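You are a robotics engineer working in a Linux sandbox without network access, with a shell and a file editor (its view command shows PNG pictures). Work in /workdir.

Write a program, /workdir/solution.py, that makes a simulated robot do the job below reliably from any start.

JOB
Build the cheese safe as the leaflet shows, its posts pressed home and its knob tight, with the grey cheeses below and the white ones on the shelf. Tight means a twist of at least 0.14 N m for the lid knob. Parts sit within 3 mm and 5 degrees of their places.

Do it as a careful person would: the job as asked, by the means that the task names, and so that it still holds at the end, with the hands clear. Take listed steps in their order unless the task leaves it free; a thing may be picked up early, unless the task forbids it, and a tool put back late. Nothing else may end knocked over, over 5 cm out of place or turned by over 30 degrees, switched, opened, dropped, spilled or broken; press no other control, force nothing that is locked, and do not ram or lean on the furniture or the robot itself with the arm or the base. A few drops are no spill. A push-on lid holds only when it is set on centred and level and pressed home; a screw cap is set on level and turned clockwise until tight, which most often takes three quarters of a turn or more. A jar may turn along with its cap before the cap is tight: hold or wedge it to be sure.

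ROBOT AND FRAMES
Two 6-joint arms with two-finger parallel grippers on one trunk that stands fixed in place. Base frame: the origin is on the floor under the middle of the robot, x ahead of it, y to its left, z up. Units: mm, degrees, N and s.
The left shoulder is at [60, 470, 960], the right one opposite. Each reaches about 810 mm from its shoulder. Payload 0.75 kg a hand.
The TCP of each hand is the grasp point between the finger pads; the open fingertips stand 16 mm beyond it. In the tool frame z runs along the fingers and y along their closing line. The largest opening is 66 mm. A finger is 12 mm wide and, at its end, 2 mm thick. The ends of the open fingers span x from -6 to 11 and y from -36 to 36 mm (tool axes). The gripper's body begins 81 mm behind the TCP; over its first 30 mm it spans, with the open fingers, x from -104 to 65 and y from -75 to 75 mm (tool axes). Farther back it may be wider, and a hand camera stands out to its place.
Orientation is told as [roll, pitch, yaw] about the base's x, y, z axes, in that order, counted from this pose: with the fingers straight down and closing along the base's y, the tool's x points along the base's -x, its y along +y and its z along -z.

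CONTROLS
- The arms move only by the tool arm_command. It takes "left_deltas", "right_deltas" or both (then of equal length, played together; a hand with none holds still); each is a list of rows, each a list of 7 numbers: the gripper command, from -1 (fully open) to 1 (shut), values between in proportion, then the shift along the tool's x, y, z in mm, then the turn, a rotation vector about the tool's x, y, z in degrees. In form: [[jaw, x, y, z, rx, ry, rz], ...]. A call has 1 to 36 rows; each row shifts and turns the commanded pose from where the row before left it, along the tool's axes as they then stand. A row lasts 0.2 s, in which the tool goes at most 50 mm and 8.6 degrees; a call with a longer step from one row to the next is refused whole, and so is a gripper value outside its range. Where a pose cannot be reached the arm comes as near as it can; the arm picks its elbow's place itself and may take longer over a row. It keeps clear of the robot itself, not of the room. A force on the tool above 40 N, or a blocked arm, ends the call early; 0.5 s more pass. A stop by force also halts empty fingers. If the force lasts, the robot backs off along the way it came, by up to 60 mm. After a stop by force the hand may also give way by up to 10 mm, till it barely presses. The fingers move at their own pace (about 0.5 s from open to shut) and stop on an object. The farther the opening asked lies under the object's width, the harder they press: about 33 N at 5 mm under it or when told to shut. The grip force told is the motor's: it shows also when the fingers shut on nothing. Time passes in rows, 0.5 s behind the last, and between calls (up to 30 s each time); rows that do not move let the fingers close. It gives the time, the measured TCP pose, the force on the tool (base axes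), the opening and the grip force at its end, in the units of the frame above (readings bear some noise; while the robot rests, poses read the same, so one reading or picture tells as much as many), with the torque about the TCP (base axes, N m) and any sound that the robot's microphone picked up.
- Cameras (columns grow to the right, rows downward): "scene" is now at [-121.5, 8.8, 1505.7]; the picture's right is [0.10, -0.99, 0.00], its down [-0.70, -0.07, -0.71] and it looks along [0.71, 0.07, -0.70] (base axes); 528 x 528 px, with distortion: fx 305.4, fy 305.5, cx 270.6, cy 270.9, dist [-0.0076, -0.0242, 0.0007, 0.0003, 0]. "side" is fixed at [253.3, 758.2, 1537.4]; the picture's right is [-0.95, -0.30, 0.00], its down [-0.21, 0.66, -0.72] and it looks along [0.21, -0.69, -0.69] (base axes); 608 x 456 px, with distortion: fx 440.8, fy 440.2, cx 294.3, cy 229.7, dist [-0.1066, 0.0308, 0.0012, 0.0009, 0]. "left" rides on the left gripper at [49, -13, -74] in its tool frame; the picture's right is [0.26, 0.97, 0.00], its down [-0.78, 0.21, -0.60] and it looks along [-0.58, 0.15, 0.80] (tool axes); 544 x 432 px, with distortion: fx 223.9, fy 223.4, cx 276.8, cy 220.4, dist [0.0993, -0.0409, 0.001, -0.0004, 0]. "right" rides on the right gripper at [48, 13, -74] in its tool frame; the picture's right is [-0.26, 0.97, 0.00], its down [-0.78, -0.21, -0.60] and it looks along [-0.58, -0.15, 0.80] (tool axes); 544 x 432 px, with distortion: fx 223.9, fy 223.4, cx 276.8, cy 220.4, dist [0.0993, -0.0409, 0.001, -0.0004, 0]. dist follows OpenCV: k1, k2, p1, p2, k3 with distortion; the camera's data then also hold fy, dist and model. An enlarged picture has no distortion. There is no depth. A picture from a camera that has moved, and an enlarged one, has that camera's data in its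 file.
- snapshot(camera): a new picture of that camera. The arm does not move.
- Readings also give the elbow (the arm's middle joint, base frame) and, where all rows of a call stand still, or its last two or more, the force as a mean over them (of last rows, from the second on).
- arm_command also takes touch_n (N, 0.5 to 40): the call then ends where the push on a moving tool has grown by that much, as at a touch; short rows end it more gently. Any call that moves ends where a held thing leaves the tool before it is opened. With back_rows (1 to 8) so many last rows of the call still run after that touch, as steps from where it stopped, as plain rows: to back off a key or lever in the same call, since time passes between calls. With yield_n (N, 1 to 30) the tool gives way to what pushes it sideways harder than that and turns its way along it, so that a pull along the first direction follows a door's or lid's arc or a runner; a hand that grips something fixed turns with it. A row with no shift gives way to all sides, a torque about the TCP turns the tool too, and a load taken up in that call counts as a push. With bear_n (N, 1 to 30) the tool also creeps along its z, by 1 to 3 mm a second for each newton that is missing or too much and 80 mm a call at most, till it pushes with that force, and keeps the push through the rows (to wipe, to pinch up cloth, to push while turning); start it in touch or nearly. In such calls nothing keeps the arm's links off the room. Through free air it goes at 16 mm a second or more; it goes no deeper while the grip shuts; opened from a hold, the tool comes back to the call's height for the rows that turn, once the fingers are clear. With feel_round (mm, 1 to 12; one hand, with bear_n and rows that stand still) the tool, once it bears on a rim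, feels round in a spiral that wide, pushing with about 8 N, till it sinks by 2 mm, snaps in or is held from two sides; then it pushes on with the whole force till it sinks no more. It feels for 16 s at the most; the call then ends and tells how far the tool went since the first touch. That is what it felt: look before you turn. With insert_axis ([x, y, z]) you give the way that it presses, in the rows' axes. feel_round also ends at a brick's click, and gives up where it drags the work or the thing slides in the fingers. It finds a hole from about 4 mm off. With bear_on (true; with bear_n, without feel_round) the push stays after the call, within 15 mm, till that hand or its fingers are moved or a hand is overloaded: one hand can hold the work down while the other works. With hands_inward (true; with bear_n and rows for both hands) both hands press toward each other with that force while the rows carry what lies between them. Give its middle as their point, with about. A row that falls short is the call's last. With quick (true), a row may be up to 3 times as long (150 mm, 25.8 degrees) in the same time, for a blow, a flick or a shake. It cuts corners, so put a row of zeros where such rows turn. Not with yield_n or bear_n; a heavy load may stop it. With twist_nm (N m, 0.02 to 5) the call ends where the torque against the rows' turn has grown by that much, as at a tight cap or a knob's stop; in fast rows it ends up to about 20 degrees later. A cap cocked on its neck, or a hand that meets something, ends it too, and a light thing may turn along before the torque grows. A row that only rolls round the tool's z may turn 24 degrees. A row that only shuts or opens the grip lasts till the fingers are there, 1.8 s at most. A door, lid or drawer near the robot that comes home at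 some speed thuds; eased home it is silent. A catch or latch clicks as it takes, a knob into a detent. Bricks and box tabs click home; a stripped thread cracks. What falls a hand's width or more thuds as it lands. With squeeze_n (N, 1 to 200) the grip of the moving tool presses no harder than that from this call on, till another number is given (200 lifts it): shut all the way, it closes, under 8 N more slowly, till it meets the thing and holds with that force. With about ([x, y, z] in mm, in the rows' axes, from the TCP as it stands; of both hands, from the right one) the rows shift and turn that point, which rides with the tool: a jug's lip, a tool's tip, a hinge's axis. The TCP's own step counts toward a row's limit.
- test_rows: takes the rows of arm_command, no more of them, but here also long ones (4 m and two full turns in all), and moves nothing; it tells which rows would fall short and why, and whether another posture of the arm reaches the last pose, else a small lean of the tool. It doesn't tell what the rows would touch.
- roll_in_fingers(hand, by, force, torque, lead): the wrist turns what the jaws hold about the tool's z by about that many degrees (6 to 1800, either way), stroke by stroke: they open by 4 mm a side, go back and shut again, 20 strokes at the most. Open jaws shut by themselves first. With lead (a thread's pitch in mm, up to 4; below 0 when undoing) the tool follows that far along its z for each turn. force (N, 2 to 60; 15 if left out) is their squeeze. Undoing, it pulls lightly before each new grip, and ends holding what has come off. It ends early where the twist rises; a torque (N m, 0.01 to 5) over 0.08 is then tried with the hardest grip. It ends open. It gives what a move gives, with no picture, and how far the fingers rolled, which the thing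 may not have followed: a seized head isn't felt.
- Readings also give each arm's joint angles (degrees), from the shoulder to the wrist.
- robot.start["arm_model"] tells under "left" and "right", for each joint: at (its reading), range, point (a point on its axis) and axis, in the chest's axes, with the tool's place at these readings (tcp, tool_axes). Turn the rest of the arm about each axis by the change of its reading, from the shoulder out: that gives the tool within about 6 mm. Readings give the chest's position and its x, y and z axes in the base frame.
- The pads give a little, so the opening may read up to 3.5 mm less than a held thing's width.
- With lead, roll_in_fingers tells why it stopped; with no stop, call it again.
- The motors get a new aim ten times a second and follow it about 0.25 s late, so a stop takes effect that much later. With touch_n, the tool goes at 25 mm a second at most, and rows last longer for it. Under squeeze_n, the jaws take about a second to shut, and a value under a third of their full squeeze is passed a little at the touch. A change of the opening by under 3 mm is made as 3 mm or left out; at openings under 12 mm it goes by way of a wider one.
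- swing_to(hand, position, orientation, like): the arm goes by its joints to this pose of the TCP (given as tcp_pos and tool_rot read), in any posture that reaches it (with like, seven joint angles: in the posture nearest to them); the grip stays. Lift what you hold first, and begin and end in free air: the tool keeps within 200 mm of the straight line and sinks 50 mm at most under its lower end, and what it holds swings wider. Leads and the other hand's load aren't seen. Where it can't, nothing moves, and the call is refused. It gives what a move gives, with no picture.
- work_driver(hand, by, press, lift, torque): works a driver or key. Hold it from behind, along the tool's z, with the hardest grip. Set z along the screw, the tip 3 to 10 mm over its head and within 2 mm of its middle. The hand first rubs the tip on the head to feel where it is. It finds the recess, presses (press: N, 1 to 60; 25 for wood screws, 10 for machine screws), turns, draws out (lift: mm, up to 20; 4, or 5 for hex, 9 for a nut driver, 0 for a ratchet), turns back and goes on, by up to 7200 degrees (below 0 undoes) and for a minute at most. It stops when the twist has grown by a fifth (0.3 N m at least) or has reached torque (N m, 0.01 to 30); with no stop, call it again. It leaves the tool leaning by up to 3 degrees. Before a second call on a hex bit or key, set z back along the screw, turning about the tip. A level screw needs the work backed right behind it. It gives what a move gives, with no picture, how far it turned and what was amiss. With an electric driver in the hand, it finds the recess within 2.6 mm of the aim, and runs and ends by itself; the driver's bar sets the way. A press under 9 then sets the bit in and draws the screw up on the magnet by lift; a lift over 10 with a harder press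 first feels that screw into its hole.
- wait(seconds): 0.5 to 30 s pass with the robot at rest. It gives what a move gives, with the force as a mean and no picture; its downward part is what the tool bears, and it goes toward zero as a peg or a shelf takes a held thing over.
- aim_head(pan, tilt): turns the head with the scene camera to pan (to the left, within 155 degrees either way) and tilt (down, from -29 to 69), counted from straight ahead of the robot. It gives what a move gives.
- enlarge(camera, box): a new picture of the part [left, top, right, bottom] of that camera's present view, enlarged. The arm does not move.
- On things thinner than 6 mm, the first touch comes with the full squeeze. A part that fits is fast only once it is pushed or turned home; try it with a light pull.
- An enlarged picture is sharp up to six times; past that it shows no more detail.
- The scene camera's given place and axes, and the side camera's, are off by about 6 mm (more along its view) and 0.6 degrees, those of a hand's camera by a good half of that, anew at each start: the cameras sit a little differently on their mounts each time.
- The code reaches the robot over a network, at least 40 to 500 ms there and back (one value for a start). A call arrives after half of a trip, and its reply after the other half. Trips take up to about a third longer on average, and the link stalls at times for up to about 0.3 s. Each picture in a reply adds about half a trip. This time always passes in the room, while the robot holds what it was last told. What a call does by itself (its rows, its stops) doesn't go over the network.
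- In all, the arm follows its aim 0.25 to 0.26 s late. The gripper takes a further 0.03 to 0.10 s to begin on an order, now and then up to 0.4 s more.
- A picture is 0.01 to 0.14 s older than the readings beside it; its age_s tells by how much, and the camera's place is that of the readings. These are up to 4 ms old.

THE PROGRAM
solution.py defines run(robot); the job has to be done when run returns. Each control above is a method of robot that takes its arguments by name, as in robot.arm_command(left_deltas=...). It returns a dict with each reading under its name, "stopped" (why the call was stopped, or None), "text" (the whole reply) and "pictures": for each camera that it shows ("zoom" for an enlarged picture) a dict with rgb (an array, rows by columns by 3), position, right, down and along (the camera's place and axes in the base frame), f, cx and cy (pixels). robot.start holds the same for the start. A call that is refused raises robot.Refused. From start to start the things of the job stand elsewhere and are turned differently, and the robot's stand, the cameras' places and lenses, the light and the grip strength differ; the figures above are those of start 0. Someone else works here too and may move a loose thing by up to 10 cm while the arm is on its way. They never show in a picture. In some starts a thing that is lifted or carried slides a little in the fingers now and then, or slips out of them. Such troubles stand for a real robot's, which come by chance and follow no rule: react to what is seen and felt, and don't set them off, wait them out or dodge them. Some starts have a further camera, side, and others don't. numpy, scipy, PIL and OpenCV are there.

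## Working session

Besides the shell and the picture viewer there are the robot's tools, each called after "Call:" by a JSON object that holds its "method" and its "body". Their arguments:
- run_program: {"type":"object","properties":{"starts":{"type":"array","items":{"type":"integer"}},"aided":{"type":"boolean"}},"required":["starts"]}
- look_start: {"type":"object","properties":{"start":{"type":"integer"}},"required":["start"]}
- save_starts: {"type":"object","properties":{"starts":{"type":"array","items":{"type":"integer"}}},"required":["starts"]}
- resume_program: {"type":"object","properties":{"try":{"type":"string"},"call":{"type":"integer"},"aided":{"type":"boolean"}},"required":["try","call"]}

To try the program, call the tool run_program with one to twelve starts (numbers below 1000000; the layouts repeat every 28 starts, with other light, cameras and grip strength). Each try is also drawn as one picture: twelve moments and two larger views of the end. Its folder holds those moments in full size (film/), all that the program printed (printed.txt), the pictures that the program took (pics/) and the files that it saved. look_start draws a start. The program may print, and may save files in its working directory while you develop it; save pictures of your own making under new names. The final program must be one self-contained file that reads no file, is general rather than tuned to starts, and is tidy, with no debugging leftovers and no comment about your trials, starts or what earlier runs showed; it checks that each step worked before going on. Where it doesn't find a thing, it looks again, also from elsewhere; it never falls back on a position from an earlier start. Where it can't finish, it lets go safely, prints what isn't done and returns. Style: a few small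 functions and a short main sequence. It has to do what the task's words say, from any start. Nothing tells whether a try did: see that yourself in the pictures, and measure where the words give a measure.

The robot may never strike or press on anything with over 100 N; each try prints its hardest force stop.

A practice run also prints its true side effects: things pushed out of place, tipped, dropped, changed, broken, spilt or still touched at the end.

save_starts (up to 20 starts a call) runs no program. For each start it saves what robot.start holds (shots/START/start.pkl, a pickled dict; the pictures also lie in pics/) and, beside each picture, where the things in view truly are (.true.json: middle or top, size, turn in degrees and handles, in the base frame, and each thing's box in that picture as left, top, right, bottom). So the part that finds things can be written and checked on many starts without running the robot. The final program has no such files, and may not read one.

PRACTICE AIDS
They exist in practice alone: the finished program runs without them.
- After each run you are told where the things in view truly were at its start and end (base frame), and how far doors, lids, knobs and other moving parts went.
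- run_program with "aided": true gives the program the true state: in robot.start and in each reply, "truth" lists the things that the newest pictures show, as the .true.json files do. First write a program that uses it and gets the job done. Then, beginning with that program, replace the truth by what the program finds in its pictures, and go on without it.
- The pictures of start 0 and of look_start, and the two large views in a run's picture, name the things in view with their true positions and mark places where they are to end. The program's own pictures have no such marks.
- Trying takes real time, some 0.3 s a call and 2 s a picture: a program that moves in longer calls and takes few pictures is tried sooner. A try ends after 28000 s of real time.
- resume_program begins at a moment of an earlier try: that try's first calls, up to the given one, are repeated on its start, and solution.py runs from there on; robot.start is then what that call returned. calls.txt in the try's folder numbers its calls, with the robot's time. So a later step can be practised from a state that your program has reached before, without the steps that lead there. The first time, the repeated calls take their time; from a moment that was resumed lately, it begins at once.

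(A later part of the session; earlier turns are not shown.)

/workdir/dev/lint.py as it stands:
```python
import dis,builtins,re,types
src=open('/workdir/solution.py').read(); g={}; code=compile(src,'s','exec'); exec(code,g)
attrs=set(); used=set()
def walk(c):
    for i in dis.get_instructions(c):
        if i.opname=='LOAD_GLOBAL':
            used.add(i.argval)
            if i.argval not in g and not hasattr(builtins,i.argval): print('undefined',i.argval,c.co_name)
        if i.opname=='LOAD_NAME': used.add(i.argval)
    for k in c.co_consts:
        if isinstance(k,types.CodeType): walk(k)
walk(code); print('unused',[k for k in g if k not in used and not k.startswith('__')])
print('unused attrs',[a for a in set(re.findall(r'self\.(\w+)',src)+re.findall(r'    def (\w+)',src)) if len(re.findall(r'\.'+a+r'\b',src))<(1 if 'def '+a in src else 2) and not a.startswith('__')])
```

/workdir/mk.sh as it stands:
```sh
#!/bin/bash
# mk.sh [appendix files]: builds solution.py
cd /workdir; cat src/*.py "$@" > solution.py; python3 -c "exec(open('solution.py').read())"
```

```bash
cd /workdir && wc -l src/*.py && cat dev/exp.py
```

```text
   18 src/00_head.py
  200 src/10_geometry.py
   89 src/20_shapes.py
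  260 src/30_vision.py
  246 src/40_arm.py
  105 src/50_plan.py
  172 src/60_bench.py
  214 src/65_survey.py
  149 src/70_kinds.py
  395 src/80_skills.py
   53 src/90_main.py
 1901 total
RESUME, STOP = None, 99
def run(robot):
    bench = begin(robot, RESUME and '/workdir/runs/%s/ck/%s.pkl' % RESUME)
    try:
        for k, (what, step, *details) in enumerate(steps(bench)):
            if RESUME and k <= RESUME[1]: continue
            log('STEP', k, what)
            try:
                persist(bench, step, *details)
            except Trouble as trouble:
                print(f'Not done: {what} ({trouble})'[:90]); log('GAVE UP', what)
                break
            report(bench); save(bench, k)
            if k == STOP: break
        clear_hands(bench); bench.panorama(); truth(*NAMES.values()); log('END', len(TROUBLES), 'troubles')
    except Exception as e:
        log('CRASH', traceback.format_exc()); print(repr(e)[:80])
```

```bash
cd /workdir && cat src/00_head.py src/40_arm.py
```

```text
"""Builds the cheese safe: posts, grey cheeses, end panels, shelf, white cheeses, long panels, lid, knob.

Every part is a known shape. The shapes are fitted to the edges in the cameras' pictures, which gives the
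parts' poses and the hands' true poses. Grips and ways are chosen by reach and clearance, and the joints'
sag and friction are learnt as the arms move. Units: mm, degrees, N.
"""
from contextlib import suppress
from itertools import product

import cv2
import numpy as np
from scipy.spatial import ConvexHull
from scipy.spatial.transform import Rotation


class Trouble(Exception):
    """A step did not work."""

# ---------------------------------------------------------------- the arms

DOWN = np.diag([-1., 1, -1])
UPPER, CRANK, FOREARM, HAND = 305.9, 11.31, 300., 199.7
LIMITS = np.array([[-175, 175], [-104, 70], [2, 178], [-175, 175], [4, 126], [-175, 175]])
SAG = np.array([0, .15, .14, .55, .3, 0])               # degrees per N m of the arm's own weight
SOFT = np.array([.5, .17, .17, 1., .6, 1.])             # degrees per N m of a push
FRICTION = np.array([.22, .38, .42, .15, .1, .12])      # degrees that a joint trails its command
SLACK = np.array([2, 2, 2, .5, .5, .5])                 # the part of a hand's error that changes with posture
WEIGHTS = {'lid': 5, 'long panel': 1}


def about(axis, degrees):
    c, s = np.cos(np.radians(degrees)), np.sin(np.radians(degrees))
    return np.array([[c, 0, s], [0, 1, 0], [-s, 0, c]] if axis == 1 else [[c, -s, 0], [s, c, 0], [0, 0, 1]])


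def apart(one, two):
    """How far two poses lie apart, a degree counting as 3 mm."""
    return np.linalg.norm(step_of(inverse(one) @ two) * (1, 1, 1, 3, 3, 3))


def between(one, two, count):
    """So many poses on the straight way from one to two."""
    step = step_of(inverse(one) @ two)
    return [one @ pose(*np.split(step * k / count, 2)) for k in range(1, count + 1)]


def read_pose(reading, side):
    turn = Rotation.from_euler('xyz', reading[side + '_tool_rot'], degrees=True)
    return pose(reading[side + '_tcp_pos'], turn.as_matrix() @ DOWN)


class Chain:
    """An arm's joints: waist, shoulder, elbow, forearm roll, wrist pitch, wrist roll."""

    def __init__(self, shoulder):
        self.shoulder, self.sign = np.array(shoulder, float), -np.sign(shoulder[1])

    def links(self, q):
        """The tool's pose, a point on each joint's axis, and the axes."""
        waist = about(2, self.sign * q[0])
        fore = waist @ about(1, q[1] + q[2])
        elbow = self.shoulder + UPPER * (waist @ about(1, q[1] + CRANK))[:, 2]
        wrist = elbow + FOREARM * fore[:, 2]
        rolled = fore @ about(2, self.sign * q[3])
        tool = rolled @ about(1, q[4]) @ about(2, self.sign * q[5])
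        axes = [(0, 0, self.sign), waist[:, 1], waist[:, 1], self.sign * fore[:, 2], rolled[:, 1], self.sign * tool[:, 2]]
        points = [self.shoulder, self.shoulder, elbow, wrist, wrist, wrist]
        return pose(wrist + HAND * tool[:, 2], tool), np.array(points), np.array(axes)

    def tool(self, q):
        return self.links(q)[0]

    def rates(self, q):
        """The tool's shift and turn (base axes) for a degree of each joint."""
        tool, points, axes = self.links(q)
        return np.vstack([np.radians(np.cross(axes, tool[:3, 3] - points)).T, axes.T])

    def weight(self, q, load):
        """The torque (N m) of the arm's own weight and its load about each joint."""
        tool, points, axes = self.links(q)
        masses = [((points[1] + points[2]) / 2, 8, 2), ((points[2] + points[3]) / 2, 9, 4),
                  (carry(tool, (0, 0, -100)), 9, 6), (tool[:3, 3], load, 6)]
        return sum((np.cross(at - points, (0, 0, -newton / 1000)) * axes).sum(1) * (np.arange(6) < carriers)
                   for at, newton, carriers in masses)

    def spare(self, tool):
        """How much farther the wrist could reach."""
        return UPPER + FOREARM - np.linalg.norm(carry(tool, (0, 0, -HAND)) - self.shoulder)

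    def joints(self, tool, like=None):
        """The joint angles for a tool pose (or as near as the arm reaches), with the wrist posed like that."""
        x, y, z = carry(tool, (0, 0, -HAND)) - self.shoulder
        far = np.sqrt(x * x + y * y + z * z)
        bend = np.arccos(np.clip((far ** 2 - UPPER ** 2 - FOREARM ** 2) / (2 * UPPER * FOREARM), -1, 1))
        lift = np.degrees(np.arccos(z / far) - np.arcsin(FOREARM * np.sin(bend) / far))
        waist, bend = np.degrees([np.arctan2(y, x), bend])
        R = (about(2, waist) @ about(1, lift + bend)).T @ tool[:3, :3]
        roll, pitch, twist = np.degrees(np.arctan2([R[1, 2], np.hypot(*R[:2, 2]), R[2, 1]], [R[0, 2], R[2, 2], -R[2, 0]]))
        both = [np.array([self.sign * waist, lift - CRANK, bend + CRANK, wrap(self.sign * roll + k), pitch * s,
                          wrap(self.sign * twist + k)]) for k, s in ((0, 1), (180, -1))]
        return both[0] if like is None else min(both, key=lambda q: np.abs(q - like).sum())


class Arm(Body):
    """An arm whose joints read wrong by unknown offsets; its hand rides on it with some slack."""

    def __init__(self, robot, side, belief):
        super().__init__(side)
        self.robot, self.belief, self.chain = robot, belief, Chain((60, 470 if side == 'left' else -470, 960))
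        self.hand = Body('hand', GRIPPER, parent=self)
        self.fingers = [Body('finger', finger_shape(sign), parent=self.hand) for sign in (1, -1)]
        picture = robot.start['pictures'][side]
        self.camera = Camera(side, picture, inverse(read_pose(robot.start, side)) @ picture_pose(picture), self.hand)
        self.mount, self.jaw, self.heard = self.camera.local, WIDEST, ''
        self.other = self.load = self.command = self.q = None
        self.offsets, self.way, self.moved, self.trim = np.zeros(6), np.zeros(6), np.zeros(6), np.zeros((3, 6))
        self.read(robot.start)
        self.seen_from = self.local
        belief.doubt(self, (1.5, .3, .3, 3.5, 1.6, 1.3))
        belief.doubt(self.hand, SLACK)
        belief.doubt(self.camera, (3, 3, 4, .4, .4, .4))

    @property
    def joints(self):
        return self.chain.joints(self.hand.pose, self.q)

    @property
    def parts(self):
        _, points, axes = self.chain.links(self.q + self.offsets)
        ways = unit(np.diff(points[1:4], axis=0))
        limbs = [pose(at, np.c_[np.cross(axes[1], way), axes[1], way]) for at, way in zip(points[1:], ways)]
        return [self.hand, *self.fingers] + [Body('limb', LIMB, T) for T in limbs]

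    @property
    def pinch(self):
        return self.hand.pose @ pose((3, 0, 6))

    def rates(self):
        return np.vstack([self.local[:3, :3].T @ part for part in np.split(self.chain.rates(self.q + self.offsets), 2)])

    def nudge(self, step):
        self.offsets = self.offsets + step
        self.local = self.chain.tool(self.q + self.offsets)

    def stand_at(self, tool):
        self.q = self.chain.joints(tool, self.q)
        self.nudge(0)

    def read(self, reply):
        self.q = np.delete(reply[self.name + '_joint angles'], 2)
        self.stand_at(read_pose(reply, self.name))
        self.opening, self.twist = reply[self.name + '_opening'], reply[self.name + '_torque'][2]
        self.heard += reply.get('heard') or ''
        for finger, sign in zip(self.fingers, (1, -1)):
            finger.local = pose((0, sign * self.opening / 2, 0))

    def view(self, points=None, most=2.5):
        """A picture from the hand's camera. What was known of the slack fades with the way since the last one."""
        picture = self.camera.shoot(self.robot, points, most)
        self.stand_at(picture_pose(picture) @ inverse(self.mount))
        keep = np.exp(-(apart(self.seen_from, self.local) / 170) ** 2 / 2 - .01)
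        self.hand.local, self.seen_from = pose(*np.split(keep * step_of(self.hand.local), 2)), self.local
        self.belief.doubt(self.hand, SLACK * np.sqrt(1 - keep ** 2), keep)
        return View(picture, self.camera)

    def lag(self, q, way):
        """How far the command has to lead joints that move that way."""
        weight = self.chain.weight(q, WEIGHTS.get(self.load and self.load.name, 0))
        friction = FRICTION + .3 * SAG * np.abs(weight) * (0, 1, 0, 0, 0, 0)
        return way * friction - SAG * weight + self.trim[np.sign(way).astype(int), np.arange(6)]

    def learn_lag(self, gain):
        """After a move through free air, notes by how much the joints have missed their aims."""
        miss = self.chain.joints(self.command, self.q) - self.q - self.lag(self.q, self.way)
        self.trim[self.way.astype(int), np.arange(6)] += gain * np.clip(miss, -.4, .4) * (self.moved > .1)

    def swing(self, command):
        """Tells the commanded pose outright, where rows only change it. Returns the reply, or None if refused."""
        angles = Rotation.from_matrix(command[:3, :3] @ DOWN).as_euler('xyz', degrees=True)
        with suppress(self.robot.Refused):
            reply = self.robot.swing_to(hand=self.name, position=command[:3, 3].tolist(), orientation=angles.tolist(),
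                                        like=np.insert(self.q, 2, 0).tolist())
            self.command = command
            self.read(reply)
            return reply

    def rest(self):
        """Commands the pose that leaves the arm at rest where it is."""
        self.command = self.chain.tool(self.q)
        self.swing(self.chain.tool(self.q + self.lag(self.q, 0 * self.way)))

    def heed(self, reply):
        """Reads the reply to a move; after one that was cut short, both arms are set at rest."""
        for arm in (self, self.other):
            arm.read(reply)
        if reply['stopped'] or 'out of reach' in reply['text']:
            for arm in (self, self.other):
                arm.rest()
            raise Trouble(reply['stopped'] or 'the arm fell short')

    def commands(self, path, push=(0, 0, 0)):
        """The commanded poses that lead the true hand along the path while it pushes with that force."""
        at, self.moved, out = self.q, np.zeros(6), []
        for T in path:
            q = self.chain.joints(T @ inverse(self.hand.local), at + self.offsets) - self.offsets
            torque = np.degrees(self.chain.rates(q + self.offsets)[:3].T @ push) / 1000
            moves = np.abs(q - at) > .03
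            way = np.where(moves, np.sign(q - at), self.way)
            if not out and (way != self.way).any():
                out.append(self.chain.tool(at + self.lag(at, way) + SOFT * torque))
            self.moved = np.where(way == self.way, self.moved, 0) + np.abs(q - at) * moves
            at, self.way = np.where(moves, q, at), way
            out.append(self.chain.tool(at + self.lag(at, way) + SOFT * torque))
        return out

    def row(self, goal):
        step, self.command = step_of(inverse(self.command) @ goal), goal
        return [1 - 2 * self.jaw / WIDEST, *step.tolist()]

    def follow(self, path, push=(0, 0, 0)):
        drive({self: self.commands(path, push)})

    def line_to(self, goal, gap):
        return between(self.hand.pose, goal, int(apart(self.hand.pose, goal) / gap) + 1)

    def glide(self, goal, push=(0, 0, 0)):
        self.follow(self.line_to(goal, 12), push)

    def inch(self, goal, push=(0, 0, 0)):
        """Goes slowly to the goal. The last of the way is swung, which is steadier than rows."""
        path = self.line_to(goal, 4)[:-2]
        if path:
            self.follow(path, push)
        for command in self.commands([goal], push):
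            reply = self.swing(command)
            if reply is None:
                drive({self: [command]})
            else:
                self.heed(reply)

    def settle(self, goal, point=(0, 0, 0), within=.7, upright=.8):
        """Goes to the goal, and corrects till that point of the tool is there; a miss in height counts less."""
        for _ in range(4):
            self.inch(goal)
            self.learn_lag(.45)
            miss = np.linalg.norm((carry(self.hand.pose, point) - carry(goal, point)) * (1, 1, upright))
            if miss < within:
                break
        return miss

    def grip(self, opening, **how):
        self.jaw = opening
        drive({self: [self.command] * 2}, **how)


def drive(commands, **how):
    """Sends the arms through their commanded poses, together."""
    rows = {arm: [] for arm in commands}
    for goals in zip(*commands.values()):
        count = int(max(apart(arm.command, goal) for arm, goal in zip(commands, goals)) / 25) + 1
        for arm, goal in zip(commands, goals):
            rows[arm] += [arm.row(T) for T in between(arm.command, goal, count)]
    for k in range(0, len(rows[arm]), 36):
        arm.heed(arm.robot.arm_command(**{a.name + '_deltas': r[k:k + 36] for a, r in rows.items()}, **how))
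```

```bash
cd /workdir && ./mk.sh dev/debug.py dev/exp.py && python3 dev/lint.py && cat src/80_skills.py src/90_main.py
```

```text
unused ['run', 'LOG']
unused attrs ['worth', 'clear', 'part', 'wrapper', 'call']

# ---------------------------------------------------------------- taking and leaving things

def grasp(bench, plan):
    arm, thing, kind = plan.arm, plan.thing, plan.kind
    arm.jaw = kind.opening
    bench.travel(arm, thing.pose @ plan.pick @ plan.entry)
    bench.look(arm, [thing], loose=thing)
    plan.ease()
    arm.glide(thing.pose @ plan.pick @ between(plan.entry, np.eye(4), 2)[0])
    bench.look(arm, [thing], loose=thing)
    arm.settle(thing.pose @ plan.pick, within=1.3)
    bench.look(arm, [thing])
    arm.grip(0, squeeze_n=kind.guide or kind.squeeze)
    if not .9 * kind.width - 2.5 < arm.opening < kind.width + 6:
        bench.miss(thing)


def hoist(arm, rise):
    """Lifts the load straight up, and pulls harder where it sticks."""
    goal = lifted(arm.hand.pose, rise)
    for pull in (0, 4, 8, 12):
        arm.glide(goal, push=(0, 0, pull))
        if arm.hand.at[2] > goal[2, 3] - 6:
            return
    raise Trouble(f'the {arm.load.name} sticks')


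def take(bench, plan):
    """Takes the thing out of its holder or its place. A panel is held lightly till then, so that it doesn't bind."""
    arm, thing, kind = plan.arm, plan.thing, plan.kind
    bench.park(arm.other)
    bench.shunned.append(plan.chosen)
    grasp(bench, plan)
    bench.shunned.pop()
    rise = max(kind.out, plan.rim + HOVER - plan.height() if plan.astray() < 15 else 0)
    arm.load, arm.heard, bench.plan, plan.origin.local = thing, '', plan, thing.local
    bench.hand_over(thing, arm.hand, (1.2, 1.2, 1.2, 1.5, 1.5, 1.5), inverse(plan.grip))
    hoist(arm, rise)
    if kind.guide:
        arm.grip(0, squeeze_n=kind.squeeze)
    bench.look(arm, [thing], around(thing.shape, thing.pose))
    withdraw(bench, arm)


def line_up(bench, plan):
    """Brings the held thing just over the rim of its place, unless it has slid in the fingers."""
    arm, rise = plan.arm, plan.rim + 8
    for _ in range(5):
        bench.look(arm, [bench.base] * (plan.final and len(bench.mounted) < 5) + [plan.thing], plan.outline(rise))
        if plan.slid() or plan.height() < plan.rim + 8 and plan.astray() < 1.6:
            break
        rise = plan.rim + (4 if plan.astray() < 5 else 8)
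        arm.settle(plan.tool(rise), plan.thing.local[:3, 3], upright=.3)


def sink(bench, plan, rise):
    """Lowers the held thing to that height; while it sticks, it circles under a light push. Tells whether it got there."""
    arm = plan.arm
    arm.inch(plan.tool(rise))
    for radius in (0, 1, 1.8, 2.6, 3.5):
        if radius:
            circle = [plan.tool(plan.height(), aside) for aside in ring(radius, 0, count=12)[:, :2]]
            arm.follow(circle + [plan.tool(rise)], push=(0, 0, -2))
        bench.belief.doubt(bench.base, WOBBLE * 3)
        bench.look(arm, [plan.thing], plan.outline(rise))
        if lean_of(plan.thing.pose) > 6:
            return False
        if plan.height() < max(rise, plan.slide) + (3.5 if plan.rim else 11):
            return True
    return False


def lower(bench, plan):
    """Leads the held thing past the rim and down to its seat; tells whether it got there."""
    for rise in plan.rim - np.array([7, 20, 50, 90]):
        if rise > plan.slide + 4:
            if not sink(bench, plan, rise):
                return False
            if plan.kind.guide and plan.height() < plan.rim - 12:
                plan.arm.grip(0, squeeze_n=plan.kind.guide)
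    for _ in range(3):
        seated = sink(bench, plan, plan.slide - 1)
        if not seated or plan.astray() < 1.6 or plan.kind.guide:
            break
    return seated


def set_on_stud(bench, plan):
    """Sets the knob on the stud; while it stands on the stud's end, the robot feels round. Tells whether it is on."""
    arm = plan.arm
    for attempt in range(3):
        arm.inch(plan.tool(-1))
        if attempt:
            with suppress(Trouble):
                drive({arm: [arm.command] * 2}, bear_n=4, feel_round=5, insert_axis=(-arm.command[2, :3]).tolist())
            arm.rest()
        bench.belief.doubt(plan.place.parent, LID_PLAY)
        bench.belief.doubt(bench.base, WOBBLE * 4)
        bench.look(arm, [plan.thing], plan.outline(0))
        if plan.height() < 1.8 or lean_of(plan.thing.pose) > 6:
            return lean_of(plan.thing.pose) < 6
    return False


def put_in(bench, plan):
    arm, tries = plan.arm, 2
    while tries > 0:
        if plan.slid():
            plan.adapt(bench)
        bench.travel(arm, plan.tool(plan.rim + HOVER))
        bench.watch(arm, plan.outline(plan.rim), plan.tool(plan.slide))
        line_up(bench, plan)
        if plan.slid():
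            tries -= .5
        elif (set_on_stud if plan.final and plan.thing.name == 'knob' else lower)(bench, plan):
            return
        else:
            tries -= 1
            hoist(arm, plan.rim + HOVER - plan.height())
            arm.grip(0, squeeze_n=plan.kind.squeeze)
    raise Trouble(f'the {plan.thing.name} does not go in')


def press_home(plan):
    """Pushes the post down harder and harder till it snaps in; a fresh grip frees it where it binds."""
    arm = plan.arm
    for _ in range(3):
        with suppress(Trouble):
            for force in range(10, 41, 6):
                if 'snap' not in arm.heard:
                    arm.follow([plan.tool(-1)] * 3, push=(0, 0, -force))
        arm.follow([arm.hand.pose] * 2)
        if 'snap' in arm.heard:
            return
        arm.grip(plan.kind.release)
        arm.settle(plan.tool(1))
        arm.grip(0)
    raise Trouble('the post does not snap in')


def leave(bench, plan):
    """Lets go, draws back and looks how the thing sits."""
    arm, thing = plan.arm, plan.thing
    arm.load = bench.plan = None
    bench.hand_over(thing, plan.place.parent, plan.kind.play, plan.place.local)
    arm.grip(plan.kind.release)
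    arm.glide(arm.hand.pose @ plan.exit)
    bench.belief.doubt(bench.base, WOBBLE * 3)
    bench.look(arm, [thing], plan.outline(0))


def sits(thing, place, within):
    off = thing.centre - place.centre
    return np.linalg.norm(off[:2]) < within and abs(off[2]) < 3.2 and lean_of(thing.pose) < 4


def mount(bench, place):
    """Brings a part to its place, by way of a resting place if need be, and sets it anew if it sits badly."""
    for within in (2, 2, 2.2, 2.5, 2.8):
        spare = [thing for thing in bench.named(place.name) if thing not in bench.mounted.values()]
        begun = [thing for thing in spare if thing.parent is not bench.table]
        if not bench.plan and place.name != 'post' and begun and sits(begun[0], place, within):
            bench.mounted[place] = begun[0]
        if place in bench.mounted:
            return
        if not bench.plan:
            take(bench, choose(bench, begun or spare, place))
        plan = bench.plan
        put_in(bench, plan)
        if place.name == 'post' and plan.final:
            press_home(plan)
            bench.mounted[place] = plan.thing
        leave(bench, plan)
    raise Trouble(f'the {place.name} does not sit well')


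def free_run(bench, arm, step, going):
    """How far the load goes up or down, step by step and within reach, while its gap to the other things is such."""
    room, skin, rise = bench.room(arm.load), carry(arm.load.pose, np.vstack(list(arm.load.shape.skins()))), 0
    while going(room.gap(skin + (0, 0, rise))) and arm.chain.spare(lifted(arm.hand.pose, rise + step)) > 3:
        rise += step
    return rise


def withdraw(bench, arm):
    """Lifts a held thing clear of the others, or draws the open hand back from them."""
    room, tool = bench.room(), arm.hand.pose
    if arm.load:
        hoist(arm, free_run(bench, arm, 4, lambda gap: gap < 12))
    elif room.clearance(arm.chain, arm.joints, arm.opening) < 30:
        arm.grip(min(max(arm.jaw, arm.opening + 10), WIDEST))
        free = station_cost(arm, room, tool, arm.jaw, 0)[1]
        arm.glide(backed(tool, 50) if free is None else free)


def clear_away(bench):
    """Takes the empty hands out of the way, the upper one first."""
    for arm in sorted(bench.arms, key=lambda arm: -arm.hand.at[2]):
        if not arm.load:
            with suppress(Trouble):
                withdraw(bench, arm)
                bench.park(arm)


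def recover(bench):
    """Frees the hands, finds again what has moved or slipped, and puts back what can't be brought to its place."""
    plan = bench.plan
    if plan:
        plan.troubles += 1
        plan.arm.grip(0, squeeze_n=plan.kind.squeeze)
        if plan.arm.opening < .55 * plan.kind.width:
            give_up(bench, plan)
        elif plan.troubles > 4:
            set_down(bench, plan)
    clear_away(bench)
    if bench.plan:
        withdraw(bench, plan.arm)
    for thing, hints in list(bench.lost.items()):
        bench.park(*bench.arms)
        relocate(bench, thing, hints)
        del bench.lost[thing]
    if bench.plan and plan.troubles > 1:
        put_back(bench, plan)


def give_up(bench, plan):
    """The thing is no longer in the hand. It has to be found again, most likely where it came from or was bound for."""
    thing, arm = plan.thing, plan.arm
    thing.put(thing.pose, bench.table)
    arm.load = bench.plan = None
    bound_for = [lifted(plan.place.pose, rise) for rise in np.arange(0, plan.rim + 1, 14)]
    bench.lost[thing] = [thing.pose, plan.origin.pose] + bound_for


def put_back(bench, plan):
    bench.shunned.append(plan.chosen)
    plan.turn_back()
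    put_in(bench, plan)
    leave(bench, plan)


def set_down(bench, plan):
    """Lowers the held thing onto whatever is under it, and lets go."""
    arm = plan.arm
    with suppress(Trouble):
        arm.inch(lifted(arm.hand.pose, free_run(bench, arm, -2, lambda gap: gap > 2)))
    give_up(bench, plan)
    arm.grip(plan.kind.release)


def persist(bench, step, *details, tries=10):
    """Does a step; when something goes wrong, sets things right and takes it up again."""
    bench.shunned = []
    for attempt in range(tries):
        try:
            if attempt:
                recover(bench)
            return step(bench, *details)
        except Trouble:
            if attempt == tries - 1:
                raise


def handy_pose(bench, home):
    """The pose near its home, clear of the other things, at which the base has the long panels' places best in reach."""
    base, stand = bench.base, Room(bench.named('stand'))
    room = Room([thing for thing in bench.things if base not in thing.line() and thing.name != 'stand'])
    tools = [spin(turn) @ grip_at((0, 0, POST_HIGH + HOVER + RAIL), 90, 60, 180, 7) for turn in (180, 0)]

    def worth(T):
        spare = max(min(arm.chain.spare(T @ pose((x, 0, 0)) @ tool) for arm, tool, x in zip(bench.arms, tools, sides))
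                    for sides in ((POST_X, -POST_X), (-POST_X, POST_X)))
        return min(spare, 22) - np.sqrt(apart(T, base.pose))

    def clear(T):
        feet, body = CORNERS - (0, 0, BASE_HIGH), next(base.shape.skins())
        return stand.gap(carry(T, feet)) > FOOT + 3 and room.gap(carry(T, body)) > 14

    shifts = [shift for radius in (30, 35, 39, 43) for shift in ring(radius, base.at[2] - home[2, 3]) if shift[0] < 0]
    poses = [pose(shift) @ home @ spin(turn) for shift, turn in product(shifts, range(-16, 17, 2))]
    return next(T for T in sorted(poses + [base.pose], key=worth, reverse=True) if apart(T, base.pose) < 1 or clear(T))


def drag(bench, goal):
    """Both hands, on the near posts, lead the base to that pose; the head then looks where it has got."""
    base, before = bench.base, [arm.hand.pose for arm in bench.arms]
    moves = [T @ inverse(base.pose) for T in between(base.pose, goal, 10)]
    drive({arm: arm.commands([move @ T for move in moves], 2.5 * unit((moves[-1] @ T - T)[:3, 3]))
           for arm, T in zip(bench.arms, before)})
    old, new = (np.array([complex(*T[:2, 3]) for T in hands]) for hands in (before, [arm.hand.pose for arm in bench.arms]))
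    turn = np.angle(np.diff(new) / np.diff(old))[0]
    shift = new.mean() - old.mean() * np.exp(1j * turn)
    base.put(spin(np.degrees(turn), (shift.real, shift.imag, 0)) @ base.pose, bench.table)
    bench.belief.doubt(base, STANDING * 2)
    bench.match([bench.view(carry(base.pose, base.shape.bounds * 1.3))], [base] + bench.named('post'))


def draw_near(bench, home):
    """Draws the base nearer and turns it a little, so that its far side comes within reach."""
    base, goal = bench.base, handy_pose(bench, home)
    posts = sorted(sorted(bench.named('post'), key=lambda post: post.at[0])[:2], key=lambda post: -post.at[1])
    plans = [Plan(bench, post, Body('post', post.shape, goal @ post.local), POST_FOOT, [arm])
             for arm, post in zip(bench.arms, posts)]
    if apart(base.pose, goal) < 10 or not all(plan.arm for plan in plans):
        return
    bench.park(*[arm for arm in bench.arms if arm is bench.watcher])
    for plan in plans:
        grasp(bench, plan)
    for _ in range(3):
        if apart(base.pose, goal) > 5:
            drag(bench, goal)
    for plan in plans:
        plan.arm.grip(POST_FOOT.opening)
    for plan in plans:
        plan.arm.glide(plan.arm.hand.pose @ plan.exit)
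        bench.belief.doubt(base, WOBBLE * 3)
        bench.look(plan.arm)


def knob_grip(at, heading, tilt):
    return grip_at(at + (0, 0, 25), heading, tilt, 0)


def longest_stroke(bench, knob):
    """The arm, its tilt, and its first and last heading for the longest clockwise stroke about the knob."""
    room, best = bench.room(knob), (0,)
    for arm, tilt in product(bench.arms, (44, 50, 56)):
        first = 150
        for heading in range(150, -151, -5):
            q, cost = strain(arm.chain, knob_grip(knob.at, heading, tilt))
            if cost > .4 or room.clearance(arm.chain, q, WIDEST) < 10:
                first = heading - 5
            elif first - heading > best[0]:
                best = first - heading, arm, tilt, (first + heading) / 2
    if best[0] < 30:
        raise Trouble('the knob is out of reach')
    span, arm, tilt, middle = best
    return arm, tilt, middle + min(span, 100) / 2, middle - min(span, 100) / 2


def is_tight(twists):
    """The readings hold some 0.05 N m of the joints' friction, so the last ones have to lie well over the mark."""
    return any(min(twists[-count:]) > TIGHT + margin for count, margin in ((2, .12), (4, .07), (8, .04)))


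def look_at_lid(bench, arm):
    (knob,), (lid,) = bench.named('knob'), bench.named('lid')
    bench.belief.doubt(lid, LID_PLAY)
    bench.belief.doubt(knob, (0, 0, .2, 0, 0, 0))
    bench.belief.doubt(bench.base, WOBBLE * 4)
    bench.look(arm, [knob, lid], carry(lid.pose, lid.shape.bounds * (1, 1, 6) - (0, 0, 100)))


def pinch_knob(arm, tool):
    if arm.settle(tool, within=1.2) > 3:
        raise Trouble('the hand misses the knob')
    arm.grip(0, squeeze_n=KINDS['knob'].squeeze)


def centre_lid(bench, arm, heading, tilt):
    """The lid has some play: where the turning has left it aside, it is led back by its knob."""
    (knob,), (lid,) = bench.named('knob'), bench.named('lid')
    for _ in range(3):
        look_at_lid(bench, arm)
        aside = (bench.base.at - lid.at) * (1, 1, 0)
        if np.linalg.norm(aside) < 1.6:
            break
        pinch_knob(arm, knob_grip(knob.at, heading, tilt))
        arm.inch(knob_grip(knob.at + aside, heading, tilt), push=2 * unit(aside))
        arm.grip(KINDS['knob'].opening)
    arm.glide(backed(arm.hand.pose, 50))


def tighten(bench):
    """Turns the knob stroke by stroke till it is tight."""
    (knob,), twists = bench.named('knob'), [0]
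    arm, tilt, first, last = longest_stroke(bench, knob)
    bench.park(arm.other)
    arm.jaw = KINDS['knob'].opening
    bench.travel(arm, backed(knob_grip(knob.at, first, tilt), 40))
    for _ in range(int(2000 / (first - last))):
        look_at_lid(bench, arm)
        pinch_knob(arm, knob_grip(knob.at, first, tilt))
        heading, middle = first, np.r_[bench.base.at[:2], knob.at[2]]
        while heading > last and not is_tight(twists):
            heading = max(heading - (10 if max(twists[-3:]) < .11 else 2.5), last)
            arm.glide(knob_grip(middle, heading, tilt), push=(0, 0, -2))
            twists.append(arm.twist)
        arm.grip(KINDS['knob'].opening)
        if is_tight(twists):
            return centre_lid(bench, arm, heading, tilt)
        arm.follow([knob_grip(knob.at, heading, tilt) for heading in np.linspace(last, first, 10)])
    raise Trouble('the knob does not get tight')



# ---------------------------------------------------------------- the job

def get_ready(bench):
    """Takes the hands out of the head's view, finds the kit, and learns where the hands truly are."""
    below = Room([Body('table', SHAPES['table'], pose((0, 0, min(arm.hand.at[2] for arm in bench.arms) - 70)))])
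    for arm in bench.arms:
        arm.rest()
        arm.follow(route(arm, below, PARK, least=-1))
    survey(bench)
    for arm in bench.arms:
        bench.calibrate(arm)


def steps(bench):
    """The leaflet's steps in their order: what is done, by which function, and with what."""
    def part(name, local, parent):
        return name, mount, Body(name, SHAPES[name], local, parent)

    yield 'finding the kit', get_ready
    base, home, (shelf,), (lid,) = bench.base, bench.base.pose, bench.named('shelf'), bench.named('lid')
    yield from (part('post', pose(corner), base) for corner in CORNERS)
    yield 'drawing the base near', draw_near, home
    yield from (part('grey cheese', pose((0, y, 0)), base) for y in (-DISC_Y, DISC_Y))
    yield from (part('end panel', spin(90 * side, (0, POST_Y * side, 0)), base) for side in (1, -1))
    yield part('shelf', spin(90, (0, 0, LEDGE_HIGH)), base)
    yield from (part('white cheese', pose((y * np.sign(shelf.local[1, 0]), 0, SHELF_THICK)), shelf) for y in (-DISC_Y, DISC_Y))
    yield 'drawing the base near', draw_near, home
    yield from (part('long panel', pose((x, 0, 0)), base) for x in (POST_X, -POST_X))
    yield part('lid', pose((0, 0, POST_HIGH - LID_UNDER)), base)
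    yield part('knob', pose((0, 0, LID_TOP + THREAD)), lid)
    yield 'tightening the knob', tighten


def clear_hands(bench):
    """Puts back or sets down what is still held, and takes both hands away."""
    for let_go in (put_back, set_down):
        if bench.plan:
            with suppress(Trouble):
                let_go(bench, bench.plan)
    clear_away(bench)


def run(robot):
    bench = Bench(robot)
    for what, step, *details in steps(bench):
        try:
            persist(bench, step, *details)
        except Trouble as trouble:
            print(f'Not done: {what} and all that follows ({trouble}).')
            break
    clear_hands(bench)
```

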